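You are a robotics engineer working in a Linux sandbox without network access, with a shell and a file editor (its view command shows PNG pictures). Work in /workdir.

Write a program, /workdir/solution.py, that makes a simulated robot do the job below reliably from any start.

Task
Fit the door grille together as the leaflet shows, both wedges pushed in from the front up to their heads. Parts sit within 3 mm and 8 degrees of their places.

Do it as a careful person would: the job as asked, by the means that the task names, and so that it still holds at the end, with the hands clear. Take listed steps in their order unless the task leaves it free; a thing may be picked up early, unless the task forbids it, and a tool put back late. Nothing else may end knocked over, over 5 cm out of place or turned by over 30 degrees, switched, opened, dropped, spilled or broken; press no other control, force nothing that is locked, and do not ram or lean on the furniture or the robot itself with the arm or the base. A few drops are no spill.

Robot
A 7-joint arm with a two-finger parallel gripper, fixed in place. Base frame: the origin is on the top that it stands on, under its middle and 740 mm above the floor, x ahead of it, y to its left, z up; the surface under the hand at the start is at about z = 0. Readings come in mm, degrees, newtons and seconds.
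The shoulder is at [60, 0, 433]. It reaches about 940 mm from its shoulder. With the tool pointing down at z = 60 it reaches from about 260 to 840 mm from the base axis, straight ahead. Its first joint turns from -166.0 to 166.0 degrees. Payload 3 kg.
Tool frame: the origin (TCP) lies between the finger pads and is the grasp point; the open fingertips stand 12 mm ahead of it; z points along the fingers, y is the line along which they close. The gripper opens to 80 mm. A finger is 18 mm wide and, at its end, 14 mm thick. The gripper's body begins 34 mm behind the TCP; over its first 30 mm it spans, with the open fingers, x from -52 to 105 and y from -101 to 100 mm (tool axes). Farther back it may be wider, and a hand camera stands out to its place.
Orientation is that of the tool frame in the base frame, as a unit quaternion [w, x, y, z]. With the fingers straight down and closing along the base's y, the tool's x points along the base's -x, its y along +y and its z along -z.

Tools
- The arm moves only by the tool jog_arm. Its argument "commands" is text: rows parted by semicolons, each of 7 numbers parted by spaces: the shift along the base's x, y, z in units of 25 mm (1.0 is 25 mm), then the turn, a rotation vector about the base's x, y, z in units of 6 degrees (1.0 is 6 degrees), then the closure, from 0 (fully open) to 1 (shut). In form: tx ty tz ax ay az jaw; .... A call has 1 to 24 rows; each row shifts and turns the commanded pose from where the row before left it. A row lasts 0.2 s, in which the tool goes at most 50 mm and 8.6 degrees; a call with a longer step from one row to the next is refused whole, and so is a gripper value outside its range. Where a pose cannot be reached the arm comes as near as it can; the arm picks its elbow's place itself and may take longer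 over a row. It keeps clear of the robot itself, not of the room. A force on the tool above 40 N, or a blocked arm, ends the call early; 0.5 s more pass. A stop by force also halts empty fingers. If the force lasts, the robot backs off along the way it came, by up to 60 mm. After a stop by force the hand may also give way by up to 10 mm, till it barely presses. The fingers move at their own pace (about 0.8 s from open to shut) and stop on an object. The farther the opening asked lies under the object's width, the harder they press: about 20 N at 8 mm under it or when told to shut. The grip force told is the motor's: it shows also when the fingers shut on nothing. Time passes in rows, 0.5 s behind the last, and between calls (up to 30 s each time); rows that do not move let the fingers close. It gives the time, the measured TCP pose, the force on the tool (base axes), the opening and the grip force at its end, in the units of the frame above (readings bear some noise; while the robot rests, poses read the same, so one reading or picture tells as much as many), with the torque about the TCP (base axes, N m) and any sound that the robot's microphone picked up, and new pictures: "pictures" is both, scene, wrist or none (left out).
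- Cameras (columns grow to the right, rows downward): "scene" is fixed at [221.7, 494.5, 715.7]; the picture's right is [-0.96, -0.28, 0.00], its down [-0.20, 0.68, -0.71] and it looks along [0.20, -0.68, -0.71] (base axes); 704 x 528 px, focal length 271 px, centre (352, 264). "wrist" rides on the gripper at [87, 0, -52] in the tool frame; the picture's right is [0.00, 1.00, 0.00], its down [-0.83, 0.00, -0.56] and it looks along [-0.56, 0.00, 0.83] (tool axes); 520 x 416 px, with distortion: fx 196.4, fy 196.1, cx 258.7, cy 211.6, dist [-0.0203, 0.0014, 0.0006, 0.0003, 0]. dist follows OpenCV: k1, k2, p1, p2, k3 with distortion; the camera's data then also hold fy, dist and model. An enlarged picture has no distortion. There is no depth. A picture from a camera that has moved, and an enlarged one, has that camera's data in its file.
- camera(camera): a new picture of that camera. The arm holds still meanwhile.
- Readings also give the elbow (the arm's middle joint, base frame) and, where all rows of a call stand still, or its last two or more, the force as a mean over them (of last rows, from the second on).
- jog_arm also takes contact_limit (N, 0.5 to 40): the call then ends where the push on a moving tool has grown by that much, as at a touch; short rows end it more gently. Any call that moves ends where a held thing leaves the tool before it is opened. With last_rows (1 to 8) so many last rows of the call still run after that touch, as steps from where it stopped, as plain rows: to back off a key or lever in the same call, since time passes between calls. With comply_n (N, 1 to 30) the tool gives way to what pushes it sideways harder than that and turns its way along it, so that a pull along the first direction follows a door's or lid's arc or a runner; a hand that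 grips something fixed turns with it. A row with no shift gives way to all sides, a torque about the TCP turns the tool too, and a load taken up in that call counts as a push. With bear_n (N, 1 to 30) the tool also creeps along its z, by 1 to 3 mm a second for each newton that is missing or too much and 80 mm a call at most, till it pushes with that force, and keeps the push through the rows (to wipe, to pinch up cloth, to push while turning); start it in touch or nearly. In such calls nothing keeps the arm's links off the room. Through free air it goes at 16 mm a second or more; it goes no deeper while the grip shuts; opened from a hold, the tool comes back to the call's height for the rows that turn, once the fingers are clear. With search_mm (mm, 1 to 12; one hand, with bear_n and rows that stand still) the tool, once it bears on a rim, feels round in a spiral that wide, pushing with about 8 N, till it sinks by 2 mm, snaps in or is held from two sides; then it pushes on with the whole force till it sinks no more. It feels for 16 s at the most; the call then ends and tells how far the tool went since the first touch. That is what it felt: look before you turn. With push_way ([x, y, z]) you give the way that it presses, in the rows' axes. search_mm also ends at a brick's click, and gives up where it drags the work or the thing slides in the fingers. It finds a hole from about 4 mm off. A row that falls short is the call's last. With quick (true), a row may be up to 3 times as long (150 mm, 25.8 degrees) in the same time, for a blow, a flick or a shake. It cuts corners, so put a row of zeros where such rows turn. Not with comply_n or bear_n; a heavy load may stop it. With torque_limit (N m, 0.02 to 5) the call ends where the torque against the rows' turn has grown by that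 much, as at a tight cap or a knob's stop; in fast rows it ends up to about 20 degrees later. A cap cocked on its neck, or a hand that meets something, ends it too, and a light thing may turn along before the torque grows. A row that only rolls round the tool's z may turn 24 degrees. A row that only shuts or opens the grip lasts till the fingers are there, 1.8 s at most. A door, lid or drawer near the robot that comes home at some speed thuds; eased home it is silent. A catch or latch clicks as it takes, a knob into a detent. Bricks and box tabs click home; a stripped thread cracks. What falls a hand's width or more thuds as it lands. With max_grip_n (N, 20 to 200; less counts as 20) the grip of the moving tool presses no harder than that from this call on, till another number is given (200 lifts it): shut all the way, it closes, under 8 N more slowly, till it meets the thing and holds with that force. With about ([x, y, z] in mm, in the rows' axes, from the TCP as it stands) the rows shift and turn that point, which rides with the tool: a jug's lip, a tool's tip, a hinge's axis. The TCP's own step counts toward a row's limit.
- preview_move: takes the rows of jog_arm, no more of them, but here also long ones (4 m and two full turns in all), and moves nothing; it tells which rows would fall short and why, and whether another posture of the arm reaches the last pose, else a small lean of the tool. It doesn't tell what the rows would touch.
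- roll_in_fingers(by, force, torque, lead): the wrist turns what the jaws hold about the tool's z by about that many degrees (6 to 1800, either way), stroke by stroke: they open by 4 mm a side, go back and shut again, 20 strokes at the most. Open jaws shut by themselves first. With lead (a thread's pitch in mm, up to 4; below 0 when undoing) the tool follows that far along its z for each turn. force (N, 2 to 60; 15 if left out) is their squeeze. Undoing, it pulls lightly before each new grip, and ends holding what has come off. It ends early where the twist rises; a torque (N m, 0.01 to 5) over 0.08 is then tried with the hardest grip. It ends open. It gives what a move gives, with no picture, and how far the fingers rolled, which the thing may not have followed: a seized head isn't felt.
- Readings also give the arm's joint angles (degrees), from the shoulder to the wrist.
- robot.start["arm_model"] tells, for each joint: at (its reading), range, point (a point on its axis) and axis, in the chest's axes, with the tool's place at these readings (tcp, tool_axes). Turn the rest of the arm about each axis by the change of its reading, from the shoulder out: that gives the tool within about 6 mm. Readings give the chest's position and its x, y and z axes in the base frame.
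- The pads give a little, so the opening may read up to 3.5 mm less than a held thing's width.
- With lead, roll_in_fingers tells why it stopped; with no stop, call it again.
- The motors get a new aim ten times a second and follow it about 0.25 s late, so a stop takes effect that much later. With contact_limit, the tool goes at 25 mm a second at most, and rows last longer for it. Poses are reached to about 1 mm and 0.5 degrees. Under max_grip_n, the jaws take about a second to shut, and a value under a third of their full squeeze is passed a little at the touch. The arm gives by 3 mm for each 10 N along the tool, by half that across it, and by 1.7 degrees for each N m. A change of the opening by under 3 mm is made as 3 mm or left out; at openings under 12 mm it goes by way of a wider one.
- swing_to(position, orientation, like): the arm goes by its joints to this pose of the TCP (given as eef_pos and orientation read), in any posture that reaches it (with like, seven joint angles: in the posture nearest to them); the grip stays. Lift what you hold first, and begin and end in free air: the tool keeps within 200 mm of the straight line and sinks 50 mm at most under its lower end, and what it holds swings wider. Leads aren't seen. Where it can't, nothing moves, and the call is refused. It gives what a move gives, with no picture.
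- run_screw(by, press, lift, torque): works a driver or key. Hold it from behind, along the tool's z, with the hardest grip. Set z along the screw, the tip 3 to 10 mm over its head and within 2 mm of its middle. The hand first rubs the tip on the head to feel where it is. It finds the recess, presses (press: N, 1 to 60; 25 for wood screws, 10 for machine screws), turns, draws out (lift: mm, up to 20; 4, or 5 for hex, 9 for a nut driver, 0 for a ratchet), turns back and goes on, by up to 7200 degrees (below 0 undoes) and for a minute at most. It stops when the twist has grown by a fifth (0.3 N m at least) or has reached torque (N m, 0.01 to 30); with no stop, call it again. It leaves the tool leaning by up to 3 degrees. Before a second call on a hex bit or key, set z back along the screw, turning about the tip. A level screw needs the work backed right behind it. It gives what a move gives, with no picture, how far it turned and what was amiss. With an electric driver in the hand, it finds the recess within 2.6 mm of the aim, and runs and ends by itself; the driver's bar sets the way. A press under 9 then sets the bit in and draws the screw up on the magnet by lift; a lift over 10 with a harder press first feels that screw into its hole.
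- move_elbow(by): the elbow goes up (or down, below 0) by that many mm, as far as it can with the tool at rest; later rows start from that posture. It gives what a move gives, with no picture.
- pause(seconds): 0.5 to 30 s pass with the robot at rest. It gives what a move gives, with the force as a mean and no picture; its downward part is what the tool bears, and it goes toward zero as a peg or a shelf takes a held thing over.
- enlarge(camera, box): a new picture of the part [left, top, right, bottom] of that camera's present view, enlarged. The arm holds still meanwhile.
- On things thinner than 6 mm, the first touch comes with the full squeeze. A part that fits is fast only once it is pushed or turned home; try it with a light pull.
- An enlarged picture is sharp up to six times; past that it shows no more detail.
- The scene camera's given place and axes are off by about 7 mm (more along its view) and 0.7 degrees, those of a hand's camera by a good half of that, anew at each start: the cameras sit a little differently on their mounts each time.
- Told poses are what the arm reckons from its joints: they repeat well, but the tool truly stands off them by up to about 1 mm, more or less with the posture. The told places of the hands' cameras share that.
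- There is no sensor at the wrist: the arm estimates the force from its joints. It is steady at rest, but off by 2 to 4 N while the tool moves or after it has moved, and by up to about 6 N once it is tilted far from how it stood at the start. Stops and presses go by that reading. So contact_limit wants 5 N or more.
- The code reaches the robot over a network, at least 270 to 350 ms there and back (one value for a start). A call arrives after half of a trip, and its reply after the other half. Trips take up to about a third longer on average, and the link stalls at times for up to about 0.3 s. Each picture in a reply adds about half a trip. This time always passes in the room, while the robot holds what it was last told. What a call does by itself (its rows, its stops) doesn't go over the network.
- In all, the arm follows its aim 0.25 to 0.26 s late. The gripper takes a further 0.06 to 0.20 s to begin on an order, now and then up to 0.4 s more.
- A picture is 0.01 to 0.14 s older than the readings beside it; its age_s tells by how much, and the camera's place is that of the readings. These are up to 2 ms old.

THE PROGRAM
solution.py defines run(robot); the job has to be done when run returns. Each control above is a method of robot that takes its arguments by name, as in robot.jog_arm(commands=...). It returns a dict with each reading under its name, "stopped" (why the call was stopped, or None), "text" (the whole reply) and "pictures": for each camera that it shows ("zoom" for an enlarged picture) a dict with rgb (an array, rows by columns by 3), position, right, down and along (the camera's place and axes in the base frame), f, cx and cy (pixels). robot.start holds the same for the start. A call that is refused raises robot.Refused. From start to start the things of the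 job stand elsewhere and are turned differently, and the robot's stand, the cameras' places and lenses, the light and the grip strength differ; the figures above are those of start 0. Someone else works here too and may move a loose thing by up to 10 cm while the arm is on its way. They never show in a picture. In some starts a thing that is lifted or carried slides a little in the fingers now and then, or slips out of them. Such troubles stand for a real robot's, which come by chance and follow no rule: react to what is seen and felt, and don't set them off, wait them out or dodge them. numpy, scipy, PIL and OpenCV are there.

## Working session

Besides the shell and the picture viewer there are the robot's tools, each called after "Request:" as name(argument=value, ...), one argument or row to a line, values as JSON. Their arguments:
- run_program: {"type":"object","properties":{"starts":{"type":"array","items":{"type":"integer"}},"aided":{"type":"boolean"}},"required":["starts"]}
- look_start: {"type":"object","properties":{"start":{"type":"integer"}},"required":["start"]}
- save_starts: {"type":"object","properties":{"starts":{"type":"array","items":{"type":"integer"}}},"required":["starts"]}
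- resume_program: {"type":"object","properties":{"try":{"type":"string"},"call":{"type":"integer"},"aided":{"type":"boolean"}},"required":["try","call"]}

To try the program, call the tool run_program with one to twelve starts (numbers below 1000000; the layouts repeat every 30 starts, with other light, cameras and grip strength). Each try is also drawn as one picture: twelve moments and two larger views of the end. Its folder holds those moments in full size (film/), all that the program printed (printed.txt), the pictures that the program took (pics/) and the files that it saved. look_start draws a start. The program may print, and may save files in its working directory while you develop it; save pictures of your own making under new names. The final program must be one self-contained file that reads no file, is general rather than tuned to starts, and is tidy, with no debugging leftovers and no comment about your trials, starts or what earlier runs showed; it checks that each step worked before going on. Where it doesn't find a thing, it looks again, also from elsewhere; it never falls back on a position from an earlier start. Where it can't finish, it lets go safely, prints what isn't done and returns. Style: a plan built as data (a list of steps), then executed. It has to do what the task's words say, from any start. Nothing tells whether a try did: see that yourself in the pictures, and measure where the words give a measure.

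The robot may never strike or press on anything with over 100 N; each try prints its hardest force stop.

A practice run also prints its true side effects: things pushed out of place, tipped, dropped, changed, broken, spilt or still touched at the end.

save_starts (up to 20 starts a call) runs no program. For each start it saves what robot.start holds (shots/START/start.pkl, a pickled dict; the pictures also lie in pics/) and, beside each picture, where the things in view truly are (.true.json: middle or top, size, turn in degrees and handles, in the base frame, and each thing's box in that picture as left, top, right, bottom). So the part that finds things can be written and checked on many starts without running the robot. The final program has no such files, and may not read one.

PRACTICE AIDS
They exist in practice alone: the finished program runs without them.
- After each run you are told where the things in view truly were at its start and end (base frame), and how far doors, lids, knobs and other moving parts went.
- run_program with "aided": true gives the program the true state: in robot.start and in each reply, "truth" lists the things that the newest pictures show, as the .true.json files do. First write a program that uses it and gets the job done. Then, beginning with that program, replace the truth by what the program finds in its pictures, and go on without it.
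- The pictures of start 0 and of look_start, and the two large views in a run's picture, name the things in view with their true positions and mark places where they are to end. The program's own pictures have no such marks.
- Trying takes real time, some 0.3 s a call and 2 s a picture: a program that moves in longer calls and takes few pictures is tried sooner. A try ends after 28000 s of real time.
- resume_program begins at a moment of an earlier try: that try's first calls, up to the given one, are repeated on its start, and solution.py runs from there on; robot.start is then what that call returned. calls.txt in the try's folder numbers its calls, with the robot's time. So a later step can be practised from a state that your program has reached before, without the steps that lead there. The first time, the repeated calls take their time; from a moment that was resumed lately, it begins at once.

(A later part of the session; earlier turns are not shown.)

```bash
cd /workdir && ls && cat build.sh && wc -l src/*.py && cat src/a_geom.py src/b_shapes.py
```

```text
__pycache__
a.pkl
a.txt
b.pkl
b.txt
build.sh
cal0.pkl
cal1.pkl
cal1.py
cal2.py
col.pkl
col.py
colstat.py
d1.py
d10.py
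d11.py
d12.py
d13.py
d2.py
d3.py
d4.py
d5.py
d6.py
d7.py
d8.py
d9.py
dev.py
dims.py
exp1.py
exp2.py
exp3.py
exp4.py
gt.pkl
lib0.py
mont.py
ortho.py
pics
runs
shots
solution.py
src
start0
sv.py
tile.py
tr.py
#!/bin/bash
cd /workdir; cat src/*.py "$@" > solution.py; python -m py_compile solution.py && wc -l solution.py
  164 src/a_geom.py
   84 src/b_shapes.py
  236 src/c_vision.py
  141 src/d_kin.py
   91 src/e_arm.py
  152 src/f_find.py
  119 src/g_kinds.py
  216 src/h_bench.py
 1203 total
import math
from dataclasses import dataclass, field, replace
from functools import cached_property
from itertools import product

import cv2
import numpy as np
from scipy.spatial import ConvexHull, cKDTree
from scipy.spatial.transform import Rotation

# ---------------------------------------------------------------------------
# Rigid poses: 4 x 4 matrices, millimetres and degrees
# ---------------------------------------------------------------------------

X, Y, Z = np.eye(3)


def shift(x=0.0, y=0.0, z=0.0):
    T = np.eye(4)
    T[:3, 3] = x, y, z
    return T


def turn(axis, degrees=1.0):
    T = np.eye(4)
    T[:3, :3] = Rotation.from_rotvec(np.asarray(axis, float) * degrees, degrees=True).as_matrix()
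    return T


def inv(T):
    out = np.eye(4)
    out[:3, :3] = T[:3, :3].T
    out[:3, 3] = -T[:3, :3].T @ T[:3, 3]
    return out


def apply(T, points):
    return np.asarray(points, float) @ T[:3, :3].T + T[:3, 3]


def unit(v):
    return v / np.maximum(np.linalg.norm(v, axis=-1, keepdims=True), 1e-9)


def twist(T):
    """A pose as six numbers: its shift and its rotation vector."""
    return np.r_[T[:3, 3], Rotation.from_matrix(T[:3, :3]).as_rotvec(degrees=True)]


def untwist(six):
    return shift(*six[:3]) @ turn(six[3:])


def yaw_of(T):
    return math.degrees(math.atan2(T[1, 0], T[0, 0]))


def way_between(a, b):
    """The shift and the rotation vector, in the base's axes, that take pose a to pose b."""
    return np.r_[(b - a)[:3, 3], Rotation.from_matrix(b[:3, :3] @ a[:3, :3].T).as_rotvec(degrees=True)]


def apart(a, b):
    """How many millimetres and degrees lie between two poses."""
    return np.linalg.norm(way_between(a, b).reshape(2, 3), axis=1)


def angle(a, b):
    return math.degrees(math.acos(np.clip(unit(a) @ unit(b), -1, 1)))


# ---------------------------------------------------------------------------
# Shapes: edges to match with pictures, convex pieces that hide and block
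# ---------------------------------------------------------------------------

def rect(sx, sy, z, x=0.0, y=0.0):
    return [(x + i * sx / 2, y + j * sy / 2, z) for i, j in ((1, -1), (1, 1), (-1, 1), (-1, -1))]


def circle(d, z, x=0.0, y=0.0, n=24):
    a = np.arange(n) * 2 * np.pi / n
    return np.c_[x + d / 2 * np.cos(a), y + d / 2 * np.sin(a), np.full(n, z)]


class Shape:
    """A rigid body, put together from lofted pieces and from outlines on their faces."""

    def __init__(self):
        self.edges = np.zeros((0, 4, 3))    # start, end and the normals of the two faces
        self.pieces = []                    # corner points and planes of each convex piece
        self.skin = np.zeros((0, 2, 3))     # point and normal
        self.paint = np.zeros(0, int)       # colour class of each skin point

    def _add_edges(self, *columns):
        edges = np.stack(np.broadcast_arrays(*columns), -2).reshape(-1, 4, 3)
        self.edges = np.concatenate([self.edges, edges])

    def loft(self, rings, paint, at=np.eye(4), edged=True):
        """Joins cross sections, each listed anticlockwise, from the bottom up."""
        rings = apply(at, np.array(rings, float))
        after = np.roll(rings, -1, 1)
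        side = unit(np.cross(after[1:] - rings[:-1], rings[1:] - after[:-1]))
        caps = [sign * unit(np.cross(rings[i], after[i]).sum(0)) for i, sign in ((0, -1), (-1, 1))]
        caps = [np.broadcast_to(c, rings[:1].shape) for c in caps]
        faces = np.concatenate([caps[0], side, caps[1]])
        if edged:
            self._add_edges(rings[:-1], rings[1:], np.roll(side, 1, 1), side)
            self._add_edges(rings, after, faces[:-1], faces[1:])
        for low, high in zip(rings[:-1], rings[1:]):
            if abs((high - low).mean(0) @ caps[1][0, 0]) > 0.2:
                corners = np.concatenate([low, high])
                self.pieces.append((corners, np.unique(ConvexHull(corners).equations.round(4), axis=0)))
        middles = rings.mean(1, keepdims=True) + 0 * rings
        lower = np.concatenate([middles[:1], rings])
        upper = np.concatenate([rings, middles[-1:]])
        self._add_skin(lower, upper, faces, paint)
        return self

    def _add_skin(self, lower, upper, normals, paint):
        quads = np.stack([lower, np.roll(lower, -1, 1), upper, np.roll(upper, -1, 1)], 2).reshape(-1, 4, 3)
        area = np.linalg.norm(np.cross(quads[:, 3] - quads[:, 0], quads[:, 2] - quads[:, 1]), axis=1) / 2
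        which = np.searchsorted(np.cumsum(area), np.arange(4, area.sum(), 8))
        u, v = (0.1 + 0.8 * ((np.arange(len(which)) * k) % 1)[:, None] for k in (0.7549, 0.5698))
        q = quads[which]
        points = (q[:, 0] * (1 - u) + q[:, 1] * u) * (1 - v) + (q[:, 2] * (1 - u) + q[:, 3] * u) * v
        self.skin = np.concatenate([self.skin, np.stack([points, normals.reshape(-1, 3)[which]], 1)])
        self.paint = np.r_[self.paint, np.full(len(which), paint)]

    def box(self, sx, sy, z0, z1, paint, x=0.0, y=0.0, **how):
        return self.loft([rect(sx, sy, z0, x, y), rect(sx, sy, z1, x, y)], paint, **how)

    def turned(self, profile, paint, **how):
        """A body of revolution from its (diameter, height) profile."""
        return self.loft([circle(d, z) for d, z in profile], paint, **how)

    def outline(self, points, normal, at=np.eye(4)):
        """The rim of a hole in a flat face."""
        points, normal = apply(at, points), at[:3, :3] @ normal
        self._add_edges(points, np.roll(points, -1, 0), normal, normal * (1 + 1e-3))
        return self

    @cached_property
    def corners(self):
        return np.concatenate([corners for corners, _ in self.pieces])

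    @cached_property
    def bounds(self):
        return np.array([self.corners.min(0), self.corners.max(0)])

    @cached_property
    def middle(self):
        return self.bounds.mean(0)

    @cached_property
    def spheres(self):
        """Middle and radius of a ball around each piece."""
        return np.array([(*c.mean(0), np.linalg.norm(c - c.mean(0), axis=1).max()) for c, _ in self.pieces])

    @cached_property
    def cloud(self):
        """Points spread over the surface, with the outermost corners among them."""
        spacing = 5 if np.ptp(self.bounds, axis=0).max() < 350 else 12
        points = np.concatenate([self.corners[ConvexHull(self.corners).vertices], self.corners, self.skin[:, 0]])
        return points[np.unique(np.round(points / spacing), axis=0, return_index=True)[1]]


# ---------------------------------------------------------------------------
# The kit. Each shape stands on its origin; the grille's front is the frame's -y
# ---------------------------------------------------------------------------

TABLE, WOOD, DARK, GREY, COPPER, BRASS, PAPER = range(7)
POST, PITCH = 102, 50                       # from the grille's middle to a post, and from picket to picket
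BAR, LEDGE, SHOULDER, POST_TOP = 33, 113.3, 161.3, 194.5    # heights on the frame
RAIL = 8                                    # thickness of a rail


def frame_shape():
    shape = Shape().box(305.6, 71, 0, 9, WOOD).box(236, 27.7, 9, BAR, DARK)
    for side in (-1, 1):
        x = side * POST
        shape.box(11.6, 25.3, 9, 25.2, COPPER, x=side * 123.8)
        shape.loft([rect(sx, sy, z, x) for sx, sy, z in (
            (17.3, 17.3, BAR), (17.3, 17.3, LEDGE), (13.8, 13.8, LEDGE), (13.8, 13.8, SHOULDER),
            (13.9, 7.9, SHOULDER), (13.9, 7.9, 187), (5, 3, POST_TOP))], DARK)
        for face in (-1, 1):
            slot = [(x + dx, face * 3.95, z) for dx, z in ((-3, 168), (3, 168), (3, 181.3), (-3, 181.3))]
            shape.outline(slot, face * Y)
    for k in (-1, 0, 1):
        shape.outline(circle(10.7, BAR, k * PITCH), Z)
    return shape


def rail_shape(width, post_hole, slots, paint):
    shape = Shape().box(236, width, 0, RAIL, paint)
    for z, normal in ((0, -Z), (RAIL, Z)):
        for k in (-1, 1):
            shape.outline(rect(15.5, post_hole, z, k * POST), normal)
        for k in (-1, 0, 1):
            shape.outline(circle(11.5, z, k * PITCH), normal)
        for k in slots:
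            shape.outline(rect(11, 7, z, k * PITCH), normal)
    return shape


def picket_shape(paint):
    peg = [(8, 0), (9.85, 1.5), (9.85, 22)]
    return Shape().turned(peg, paint).turned([(9.85, 101.6), (9.85, 166), (2.6, 174)], paint)


def ring_shape():
    upright = shift(z=25.8) @ turn(X, 90)
    shape = Shape().turned([(35.3, -4.1), (37.3, -3.1), (37.3, 3.1), (35.3, 4.1)], COPPER, at=upright)
    hollow = np.linalg.norm(shape.skin[:, 0, ::2] - (0, 25.8), axis=1) < 15
    shape.skin, shape.paint = shape.skin[~hollow], shape.paint[~hollow]
    for face in (-1, 1):
        shape.outline(circle(28.6, face * 4.1), face * Z, upright)
    return shape.box(18, 9.5, 7, 10, COPPER).loft([rect(8, 4, 0), rect(10, 6, 1.5), rect(10, 6, 7)], COPPER)


def wedge_shape():
    tongue = [rect(width, top - bottom, y, 0, -(top + bottom) / 2)
              for width, bottom, top, y in ((4.9, 0, 11.8, -5.3), (4.9, 0, 8, 20), (2, 1, 6, 25))]
    return Shape().box(12, 19.7, 0, 19, BRASS, y=-15.15).loft(tongue, BRASS, at=turn(X, -90))


def ball_shape():
    ball = [(21.6 * math.cos(a), 31.5 + 10.8 * math.sin(a)) for a in np.radians([*range(-60, 90, 15), 87])]
    return Shape().turned([(19, 0), (19, 18), (14.5, 18), *ball], BRASS)


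FRAME = frame_shape()
RACK = Shape().box(149.5, 36, 0, 30, WOOD).box(190, 22, 0, 3, DARK)
TRAY = Shape().box(120, 90, 0, 14, WOOD).box(160, 22, 0, 3, DARK)
REST = Shape().box(158, 15.5, 0, 6, WOOD).box(12, 105, 0, 12, WOOD, x=-85).box(12, 105, 0, 12, WOOD, x=85)
LEAFLET = Shape().loft([rect(420, 3, 0, y=-95), rect(420, 3, 265, y=53.5)], PAPER)
TWISTED = (picket_shape(DARK).box(11.9, 11.9, 22, 28, DARK).box(11.9, 11.9, 94, 101.6, DARK)
           .turned([(14, 28), (14, 94)], DARK, edged=False))
BEADED = picket_shape(GREY).turned([(15.9, 22), (15.9, 25.5), (11.9, 31), (11.9, 52.5), (20.9, 58.4), (20.9, 63.6),
                                    (11.9, 70.8), (11.9, 93.3), (15.9, 97.6), (15.9, 101.6)], GREY)
SLOTTED = rail_shape(24, 15.5, (-1.5, -0.5, 0.5, 1.5), GREY)
CAP = rail_shape(28, 9.3, (), DARK)
RING = ring_shape()
WEDGE = wedge_shape()
BALL = ball_shape()
BUD = Shape().turned([(19, 0), (19, 18), (15.3, 18), (10.5, 23.6), (15.7, 25.7), (19, 27), (17.8, 33), (10.2, 40.8),
                      (4, 44)], GREY)
STAND = (Shape().box(347, 347, 72, 100, DARK, x=-21.5, y=38.5).turned([(230, 0), (230, 72)], DARK)
         .turned([(190, 100), (190, 150), (130, 240), (130, 500)], PAPER, at=shift(45)))
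```

```bash
cd /workdir && cat src/c_vision.py
```

```text
# ---------------------------------------------------------------------------
# Pictures and the fitting of shapes to them
# ---------------------------------------------------------------------------

PIXEL_ORIGIN = 0.5
EDGE_CONTRAST = 0.06
HUES = np.array([0, 1, 2, 2, 3, 4, 2])      # paints of one hue differ in brightness alone
COLOURS = np.array([                        # mean and spread of each paint's colour, relative to the table's
    [(-0.05, 0.00, 0.005), (0.22, 0.022, 0.030)],
    [(-0.29, 0.115, -0.045), (0.22, 0.040, 0.060)],
    [(-0.53, -0.035, 0.135), (0.20, 0.030, 0.040)],
    [(-0.28, -0.030, 0.100), (0.28, 0.030, 0.038)],
    [(-0.38, 0.29, 0.00), (0.25, 0.080, 0.100)],
    [(-0.15, 0.14, -0.27), (0.35, 0.050, 0.105)],
    [(0.12, -0.04, 0.10), (0.17, 0.030, 0.035)]], np.float32)


@dataclass(eq=False)
class Thing:
    """A shape at a pose. slack is how far the pose may be off, along and about the axes of pivot."""
    name: str
    shape: Shape
    pose: np.ndarray
    slack: tuple = (0, 0, 0, 0, 0, 0)
    pivot: np.ndarray = field(default_factory=lambda: np.eye(4))

    @property
    def middle(self):
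        return apply(self.pose, self.shape.middle)

    @property
    def corners(self):
        return apply(self.pose, self.shape.corners)

    @property
    def cloud(self):
        return apply(self.pose, self.shape.cloud)


@dataclass(eq=False)
class Mount:
    """How a camera truly sits, in the axes of its told place, and in what colour it shows the table."""
    slack: tuple
    pose: np.ndarray = field(default_factory=lambda: np.eye(4))
    table_colour: np.ndarray = None
    pivot = np.eye(4)


class View:
    """A picture, freed from distortion, with its camera. hand lists what of the robot is in view."""

    def __init__(self, picture, mount, hand=()):
        rgb = np.ascontiguousarray(picture["rgb"])
        self.f = np.array([picture["f"], picture.get("fy", picture["f"])], float)
        self.c = np.array([picture["cx"], picture["cy"]], float) - PIXEL_ORIGIN
        if picture.get("dist") is not None:
            K = np.array([[self.f[0], 0, self.c[0]], [0, self.f[1], self.c[1]], [0, 0, 1]])
            rgb = cv2.undistort(rgb, K, np.array(picture["dist"], float))
        self.rgb, self.mount, self.hand = rgb, mount, list(hand)
        self.size = np.array(rgb.shape[1::-1])
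        self.told = shift(*picture["position"])
        self.told[:3, :3] = Rotation.from_matrix(
            np.array([picture["right"], picture["down"], picture["along"]], float).T).as_matrix()
        self.tone = np.log(cv2.GaussianBlur(rgb.astype(np.float32), (0, 0), 0.8) + 25)

    @property
    def pose(self):
        return self.told @ self.mount.pose

    @cached_property
    def colours(self):
        """Brightness, redness and blueness of each pixel."""
        red, green, blue = np.log(cv2.GaussianBlur(self.rgb.astype(np.float32), (0, 0), 0.8) + 10).transpose(2, 0, 1)
        return np.dstack([(red + green + blue) / 3, red - green, blue - green])

    @cached_property
    def paints(self):
        """For each paint a picture that tells, from 0 to 1, how well each pixel suits it."""
        colours = self.colours - self.mount.table_colour
        table = (np.abs(colours) < (0.4, 0.025, 0.035)).all(2)
        if table.mean() > 0.1:
            colours[..., 0] -= np.median(colours[table, 0])
        colours = colours.clip((-0.7, -1, -0.32), (1, 0.3, 1)).astype(np.float32)
        likeness = np.array([np.exp(-0.5 * (((colours - mean) / spread) ** 2).sum(2)) for mean, spread in COLOURS])
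        rivals = np.tensordot(HUES[:, None] != HUES, likeness, 1)
        return (likeness / (likeness + rivals + 0.03)).astype(np.float32)

    def index(self, points):
        """Row and column of the pixel that shows each point; those out of sight get the picture's border."""
        camera = np.c_[np.diag([*self.f, 0])[:, :2], [*self.c + 0.5, 1]] @ inv(self.pose)[:3]
        u, v, depth = np.tensordot(camera[:, :3].astype(np.float32), points.astype(np.float32), (1, -1)) + (
            camera[:, 3].astype(np.float32).reshape(3, *[1] * (points.ndim - 1)))
        depth = depth.clip(1e-3)
        return (v / depth).clip(0, self.size[1] - 1).astype(int), (u / depth).clip(0, self.size[0] - 1).astype(int)

    def unexplained(self, things):
        """A mask of the pixels that show none of these things, without the picture's border."""
        mask = np.pad(np.ones(self.size[::-1] - 4, np.uint8), 2)
        for thing in [*things, *self.hand]:
            for corners, _ in thing.shape.pieces:
                pixels, depth = self.project(apply(thing.pose, corners))
                if depth.min() > 5:
                    cv2.fillConvexPoly(mask, cv2.convexHull(pixels.round().astype(np.int32)), 0)
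        return mask.astype(np.float32)

    def project(self, points):
        local = apply(inv(self.pose), points)
        depth = np.maximum(local[..., 2:], 1e-3)
        return local[..., :2] / depth * self.f + self.c, depth[..., 0]

    def shows(self, pixels, margin=3):
        return ((pixels >= margin) & (pixels <= self.size - 1 - margin)).all(-1)

    def box_around(self, points):
        """The part of the picture to enlarge for these points, or None where they fill most of it."""
        pixels = self.project(points)[0].clip(0, self.size)
        share = max(((np.ptp(pixels, axis=0) + 16) / self.size).max(), 1 / 6)
        if share > 0.8:
            return None
        corner = ((pixels.min(0) + pixels.max(0) - share * self.size) / 2).clip(0, (1 - share) * self.size)
        return [round(v) for v in (*corner, *(corner + share * self.size))]

    def on_plane(self, pixels, z):
        rays = np.concatenate([(pixels - self.c) / self.f, np.ones_like(pixels[..., :1])], -1) @ self.pose[:3, :3].T
        return self.pose[:3, 3] + rays * ((z - self.pose[2, 3]) / np.minimum(rays[..., 2:], -1e-3))

    def hidden(self, points, things):
        """Which points have a piece of one of these things between them and the camera."""
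        out = np.zeros(len(points), bool)
        for thing in [*things, *self.hand]:
            back = inv(thing.pose)
            eye, ends = apply(back, self.pose[:3, 3]), apply(back, points)
            to_pieces, radii = thing.shape.spheres[:, :3] - eye, thing.shape.spheres[:, 3]
            grazed = (to_pieces ** 2).sum(1) - (unit(ends - eye) @ to_pieces.T) ** 2 < radii ** 2
            for k in np.flatnonzero(grazed.any(0)):
                near, planes = np.flatnonzero(grazed[:, k] & ~out), thing.shape.pieces[k][1]
                start = planes[:, :3] @ eye + planes[:, 3] + 0.3
                slope = (ends[near] - eye) @ planes[:, :3].T
                cut = -start / np.where(np.abs(slope) < 1e-9, 1e-9, slope)
                enter = np.where(slope < 0, cut, 0).max(1, initial=0)
                out[near] = enter < np.where(slope >= 0, cut, 1).min(1, initial=1)
        return out

    def contour(self, thing, others=(), spacing=5.0):
        """Evenly spread points on the edges of a thing that should show, with their directions.

        Both are in the thing's own frame; the third result tells which lie on its outline."""
        a, b, n1, n2 = thing.shape.edges.transpose(1, 0, 2)
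        to_eye = apply(inv(thing.pose), self.pose[:3, 3]) - a
        s1, s2 = (n1 * to_eye).sum(1), (n2 * to_eye).sum(1)
        rim = (s1 > 0) != (s2 > 0)
        bend = (n1 * n2).sum(1)
        live = np.flatnonzero(rim | ((s1 > 0) & ((bend < 0.87) | (bend > 1.0005))))
        sight = unit(to_eye[live])
        length = np.linalg.norm(np.cross(b[live] - a[live], sight), axis=1)
        length *= self.f[0] / np.linalg.norm(to_eye[live] - (b[live] - a[live]) / 2, axis=1)
        ends = np.cumsum(length)
        along = np.arange(spacing / 2, length.sum(), spacing)
        k = np.minimum(np.searchsorted(ends, along), len(live) - 1)
        part, k = 1 - (ends[k] - along) / length[k], live[k]
        points = a[k] + (b[k] - a[k]) * part[:, None]
        world = apply(thing.pose, points)
        keep = np.flatnonzero(self.shows(self.project(world)[0]))
        keep = keep[~self.hidden(world[keep], [thing, *others])]
        return points[keep], unit(b[k] - a[k])[keep], rim[k][keep]

    def across(self, points, directions):
        """Pixels of points on edges, and the picture's unit vectors across those edges."""
        pixels = self.project(points)[0]
        along = unit(self.project(points + 0.1 * directions)[0] - pixels)
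        return pixels, along[:, ::-1] * (1, -1)

    def nearest_edges(self, pixels, normals, reach):
        """Looks along each normal for the best edge: its offset in pixels and its strength (0 to 1)."""
        n = int(np.clip(np.ceil(np.max(reach)), 2, 40))
        steps = np.arange(-n - 2, n + 3)
        line = pixels[:, None] + normals[:, None] * steps[:, None]
        beside = (normals[:, ::-1] * (1.5, -1.5))[:, None]
        profile = sum(cv2.remap(self.tone, (line + k * beside).astype(np.float32), None, cv2.INTER_LINEAR,
                                borderMode=cv2.BORDER_REPLICATE) for k in (-1, 0, 1)) / 3
        slope = np.linalg.norm(profile[:, 2:] - profile[:, :-2], axis=2)
        left, mid, right = slope[:, :-2], slope[:, 1:-1], slope[:, 2:]
        offset = steps[2:-2] + 0.5 * (right - left) / np.maximum(2 * mid - left - right, 1e-6)
        strength = ((mid > left) & (mid >= right)) * mid ** 2 / (mid ** 2 + EDGE_CONTRAST ** 2)
        best = np.argmax(strength * np.exp(-2 * (offset / np.reshape(reach, (-1, 1))) ** 2), 1)
        rows = np.arange(len(best))
        return offset[rows, best].clip(-n, n), strength[rows, best]


def match(view, thing, others, reach_mm, spacing=5.0):
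    """Pairs a thing's edges with a picture's: points, gradients, offsets (pixels) and weights."""
    points, directions, _ = view.contour(thing, others, spacing)
    if not len(points):
        return None
    points = apply(thing.pose, points)
    pixels, normals = view.across(points, directions @ thing.pose[:3, :3].T)
    local = apply(inv(view.pose), points)
    scale = view.f[0] / local[:, 2]
    reach = np.maximum(reach_mm * scale, 1.5)
    offset, strength = view.nearest_edges(pixels, normals, reach)
    gradient = np.c_[normals, -(normals * local[:, :2]).sum(1) / local[:, 2]] * scale[:, None]
    weight = strength * np.maximum(1 - (offset / reach) ** 2, 0) ** 2
    return points, gradient @ view.pose[:3, :3].T, offset, weight


def jacobian(pose, points, gradient):
    """How the offsets change as a frame shifts along and turns about its own axes."""
    R = pose[:3, :3]
    return np.c_[gradient @ R, np.cross(points - pose[:3, 3], gradient) @ R * math.pi / 180]


def fit(things, views, others=(), mounts=(), reaches=(3, 2, 1.5, 1, 0.7, 0.5, 0.5), spacing=5.0):
    """Moves things, and the mounts given, within their slack until their edges lie on the pictures'."""
    free = [*things, *mounts]
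    column = {id(item): 6 * i for i, item in enumerate(free)}
    origins = [item.pose @ item.pivot for item in free]
    stiffness = 1 / np.maximum(np.concatenate([item.slack for item in free]), 1e-4) ** 2
    for reach in reaches:
        H = np.diag(stiffness)
        g = -stiffness * np.concatenate([twist(inv(o) @ item.pose @ item.pivot) for o, item in zip(origins, free)])
        for view in views:
            for thing in things:
                found = match(view, thing, [t for t in (*things, *others) if t is not thing], reach, spacing)
                if found is None:
                    continue
                points, gradient, offset, weight = found
                J = np.zeros((len(points), len(g)))
                J[:, column[id(thing)]:][:, :6] = jacobian(thing.pose @ thing.pivot, points, gradient)
                if view.mount in mounts:
                    J[:, column[id(view.mount)]:][:, :6] = -jacobian(view.pose, points, gradient)
                H += J.T @ (J * weight[:, None])
                g += J.T @ (offset * weight)
        for item, step in zip(free, np.linalg.solve(H, g).reshape(-1, 6)):
            item.pose = item.pose @ item.pivot @ untwist(step) @ inv(item.pivot)
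```

```bash
cd /workdir && cat src/d_kin.py src/e_arm.py
```

```text
# ---------------------------------------------------------------------------
# The arm's joints
# ---------------------------------------------------------------------------

DOWN = np.diag([-1.0, 1.0, -1.0, 1.0])      # fingers straight down, camera towards the base's -x


class Chain:
    """Forward and inverse kinematics, with the elbow kept up in the plane of the arm."""

    def __init__(self, start):
        model = start["arm_model"]
        chest = shift(*start["chest position"])
        chest[:3, :3] = np.transpose(start["chest axes"])
        tool = shift(*model["tcp"])
        tool[:3, :3] = Rotation.from_matrix(np.transpose(model["tool_axes"])).as_matrix()
        self.tool = chest @ tool
        self.at = np.array(model["at"], float)
        self.points = apply(chest, model["point"])
        self.axes = unit(np.array(model["axis"], float) @ chest[:3, :3].T)
        self.cross = np.array([np.cross(np.eye(3), axis) for axis in self.axes])
        self.low, self.high = np.transpose(model["range"]) + [[8, 5, 8, 34, 8, 8, 10], [-8, -5, -8, -3, -8, -8, -10]]

    def forward(self, joints):
        """The tool's pose, and a point on each joint's axis with its direction."""
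        change = np.radians(joints - self.at)[:, None, None]
        turns = np.eye(3) + np.sin(change) * self.cross + (1 - np.cos(change)) * (self.cross @ self.cross)
        T, step, points, axes = np.eye(4), np.eye(4), np.empty((7, 3)), np.empty((7, 3))
        for i, (R, point, axis) in enumerate(zip(turns, self.points, self.axes)):
            points[i], axes[i] = T[:3, :3] @ point + T[:3, 3], T[:3, :3] @ axis
            step[:3, :3], step[:3, 3] = R, point - R @ point
            T = T @ step
        return T @ self.tool, points, axes

    def solve(self, pose, near=None):
        """Joint angles that reach a pose, or None. With near, the solution next to that posture."""
        if near is None:
            wrist = apply(pose, [0, 0, -200]) - self.points[0]
            joints = np.array([math.degrees(math.atan2(wrist[1], wrist[0])), 15, 0, 120, 0, 45, 0])
            left = inv(self.forward(joints)[0]) @ pose
            joints[6] = math.degrees(math.atan2(left[1, 0] - left[0, 1], left[0, 0] + left[1, 1]))
        else:
            joints = np.array(near, float)
            joints[0], joints[2] = joints[0] + joints[2] * math.cos(math.radians(joints[1])), 0
        free = [0, 1, 3, 4, 5, 6]
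        for _ in range(25):
            tool, points, axes = self.forward(joints)
            miss = np.r_[(pose - tool)[:3, 3] / 300, Rotation.from_matrix((pose @ tool.T)[:3, :3]
                         - np.outer(pose[:3, 3], tool[:3, 3])).as_rotvec()]
            if np.abs(miss).max() < 2e-4:
                if near is None:
                    joints[6] = (joints[6] - self.low[6] + 20) % 360 + self.low[6] - 20
                return joints if ((joints >= self.low) & (joints <= self.high)).all() else None
            J = np.c_[np.cross(axes, tool[:3, 3] - points) / 300, axes][free]
            step = np.degrees(np.linalg.solve(J @ J.T + 1e-4 * np.eye(6), J @ miss))
            joints[free] += step * min(1, 30 / np.abs(step).max())
        return None


def hand_boxes(opening):
    """The hand as boxes in the tool frame: lower and upper corners."""
    w = opening / 2
    fingers = [[(-9, w, -7), (9, w + 14.5, 12)], [(-10.5, w, -20), (10.5, w + 20, -7)],
               [(-11, w, -34), (11, w + 26, -20)]]
    mirrored = [[(low[0], -high[1], low[2]), (high[0], -low[1], high[2])] for low, high in fingers]
    body = [[(-23, -104, -100), (23, 104, -32)], [(-33, -100, -102), (33, 100, -55)],
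            [(-55, -28, -100), (0, 28, -46)], [(70, -21, -90), (112, 21, -38)], [(0, -12, -108), (90, 12, -66)]]
    return np.array(fingers + mirrored + body, float)


def hand_shape(opening):
    shape = Shape()
    for low, high in hand_boxes(opening)[:7]:
        shape.box(*(high - low + 1)[:2], low[2], high[2] + 0.5, DARK, *((high + low) / 2)[:2], edged=False)
    return shape


def box_gaps(points, boxes):
    """For each box, how far it stays from the nearest of these points (40 mm at most)."""
    points = points[((points > boxes[:, 0].min(0) - 40) & (points < boxes[:, 1].max(0) + 40)).all(1)]
    outside = np.abs(points[:, None] - boxes.mean(1)) - (boxes[:, 1] - boxes[:, 0]) / 2
    return (np.linalg.norm(np.maximum(outside, 0), axis=2) + np.minimum(outside.max(2), 0)).min(0, initial=40)


def between(a, b, spacing):
    """Poses along the straight way from a to b."""
    way = way_between(a, b)
    count = math.ceil((apart(a, b) * (1, 2)).max() / spacing) + 1
    return [shift(*(a[:3, 3] + k * way[:3])) @ turn(way[3:], k) @ shift(*-a[:3, 3]) @ a
            for k in np.linspace(0, 1, count)]


class Room:
    """Everything the arm has to keep off: points on things, and planes such as the table top."""

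    LEAST = np.array([0.8, 4.0, 1.0])       # gaps that the fingers, the hand's body and a load must keep

    def __init__(self, chain, cloud, planes):
        self.chain, self.cloud, self.tree, self.planes = chain, cloud, cKDTree(cloud), np.array(planes, float)

    def box_gaps(self, pose, boxes):
        normals, offsets = self.planes[:, :3], self.planes[:, 3]
        to_planes = (apply(pose, boxes.mean(1)) @ normals.T + offsets
                     - (boxes[:, 1] - boxes[:, 0]) / 2 @ np.abs(normals @ pose[:3, :3]).T)
        return np.minimum(box_gaps(apply(inv(pose), self.cloud), boxes), to_planes.min(1))

    def gaps(self, pose, opening, load=None):
        """How far the fingers, the hand's body and a load, given in the tool frame, stay from everything."""
        hand = self.box_gaps(pose, hand_boxes(opening))
        carried = 40 if load is None else self.box_gaps(pose @ load.pose, load.shape.bounds[None])[0]
        return np.array([hand[:6].min(), hand[6:].min(), carried])

    def links_gap(self, joints):
        tool, points, _ = self.chain.forward(joints)
        wrist = apply(tool, [(0, 0, -125), (0, 0, -165), (0, 0, -215)])
        centres = np.concatenate([wrist, np.linspace(points[4], points[3], 6)[:4]])
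        room = np.c_[self.tree.query(centres)[0], centres @ self.planes[:, :3].T + self.planes[:, 3]]
        return (room.min(1) - (52, 55, 58, 62, 65, 65, 65)).min()

    def toll(self, poses, opening, load=None, least=LEAST, joints=None):
        """How awkward it is to pass through these poses in straight lines: infinite where it can't be done."""
        gaps, bend = np.full(3, 40.0), 0.0
        for pose in (poses[-1], *(p for a, b in zip(poses, poses[1:]) for p in between(a, b, 12))):
            gaps = np.minimum(gaps, self.gaps(pose, opening, load))
            if (gaps < least).any():
                return math.inf
        for pose in poses:
            before, joints = joints, self.chain.solve(pose, joints)
            if joints is None or self.links_gap(joints) < 0:
                return math.inf
            bend = max(bend, abs(joints[4]) - 50, 0 if before is None else 2 * np.abs(joints - before).max() - 50)
        return ((3, 14, 0) - gaps).clip(0) @ (0.3, 0.2, 0) + bend / 15

    def swing_is_free(self, first, last, opening, load=None):
        """Whether the joints can go straight from one posture to the other."""
        path = np.linspace(first, last, int((np.abs(last - first) * (4, 4, 4, 4, 2, 2, 1)).max() / 9) + 2)
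        margins = 16 + 14 * np.sin(np.linspace(0, np.pi, len(path))) * min(1, len(path) / 12)
        return all(self.gaps(self.chain.forward(joints)[0], opening, load).min() >= margin
                   and self.links_gap(joints) >= 5 for joints, margin in zip(path, margins))


# ---------------------------------------------------------------------------
# Moving the arm and taking pictures
# ---------------------------------------------------------------------------

class Setback(Exception):
    """A move or a check went wrong; the step has to be looked at anew."""


class Arm:
    """The robot's calls in terms of poses. aim is the commanded pose, pose the measured one."""

    def __init__(self, robot):
        self.robot, self.chain = robot, Chain(robot.start)
        self.mount = Mount((4, 4, 4, 0.5, 0.5, 0.5))
        self.opening = 80.0
        self.note(robot.start)
        self.aim = self.pose
        self.lens = View(robot.start["pictures"]["wrist"], self.mount)
        self.camera_readings = [twist(inv(self.pose) @ self.lens.told)]

    @property
    def camera(self):
        """The wrist camera's told place in the tool frame."""
        return untwist(np.median(self.camera_readings, 0))

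    def note(self, reply):
        """Takes over a reply's readings; tells whether the call ran to its end."""
        self.pose = shift(*reply["eef_pos"])
        self.pose[:3, :3] = Rotation.from_quat(np.roll(reply["orientation"], -1)).as_matrix()
        self.joints, self.width = np.array(reply["joint angles"], float), reply["grip_width"]
        self.force = np.array(reply["ft_force"], float)
        if reply["stopped"]:
            self.aim = self.pose
        return not reply["stopped"]

    def rows(self, steps):
        return ";".join(" ".join(f"{v:.5f}" for v in (*step[:3] / 25, *step[3:] / 6, 1 - self.opening / 80))
                        for step in steps)

    def jog(self, steps, **options):
        return all(self.note(self.robot.jog_arm(commands=self.rows(steps[i:i + 24]), pictures="none", **options))
                   for i in range(0, len(steps), 24))

    def line(self, *goals, pace=25.0, **options):
        """Goes straight from pose to pose, pace mm a row; tells whether it got there unhindered."""
        steps = []
        for goal in goals:
            count = max(1, math.ceil((apart(self.aim, goal) / (pace, 5)).max()))
            steps += [way_between(self.aim, goal) / count] * count
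            self.aim = goal
        return self.jog(steps, **options)

    def reaches(self, *goals):
        """Whether the robot itself expects to get through these poses."""
        steps = [way_between(a, b) for a, b in zip((self.aim, *goals), goals)]
        return "fall short" not in self.robot.preview_move(commands=self.rows(steps))["text"]

    def swing(self, goal, joints):
        quaternion = np.roll(Rotation.from_matrix(goal[:3, :3]).as_quat(), 1)
        try:
            reply = self.robot.swing_to(position=goal[:3, 3].tolist(), orientation=quaternion.tolist(),
                                        like=joints.tolist())
        except self.robot.Refused:
            return False
        self.aim = goal
        return self.note(reply)

    def jaws(self, opening):
        if opening != self.opening:
            self.opening = float(opening)
            self.jog([np.zeros(6)])

    def view(self, points=None):
        """A picture from the wrist, enlarged to the part that shows these points if that gains anything."""
        box = None
        if points is not None:
            self.lens.told = self.pose @ self.camera
            box = self.lens.box_around(points)
        reply = self.robot.camera(camera="wrist") if box is None else self.robot.enlarge(camera="wrist", box=box)
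        view = View(reply["pictures"]["wrist" if box is None else "zoom"], self.mount)
        self.camera_readings.append(twist(inv(self.pose) @ view.told))
        self.pose = view.told @ inv(self.camera)
        view.hand = [Thing("hand", hand_shape(self.width), self.pose)]
        return view

    def facing(self, point, distance, yaw, tilt):
        """The tool pose from which the wrist camera looks at a point."""
        pose = turn(Z, yaw) @ turn(Y, tilt) @ DOWN
        return shift(*(point - apply(pose @ self.camera, Z * distance))) @ pose
```

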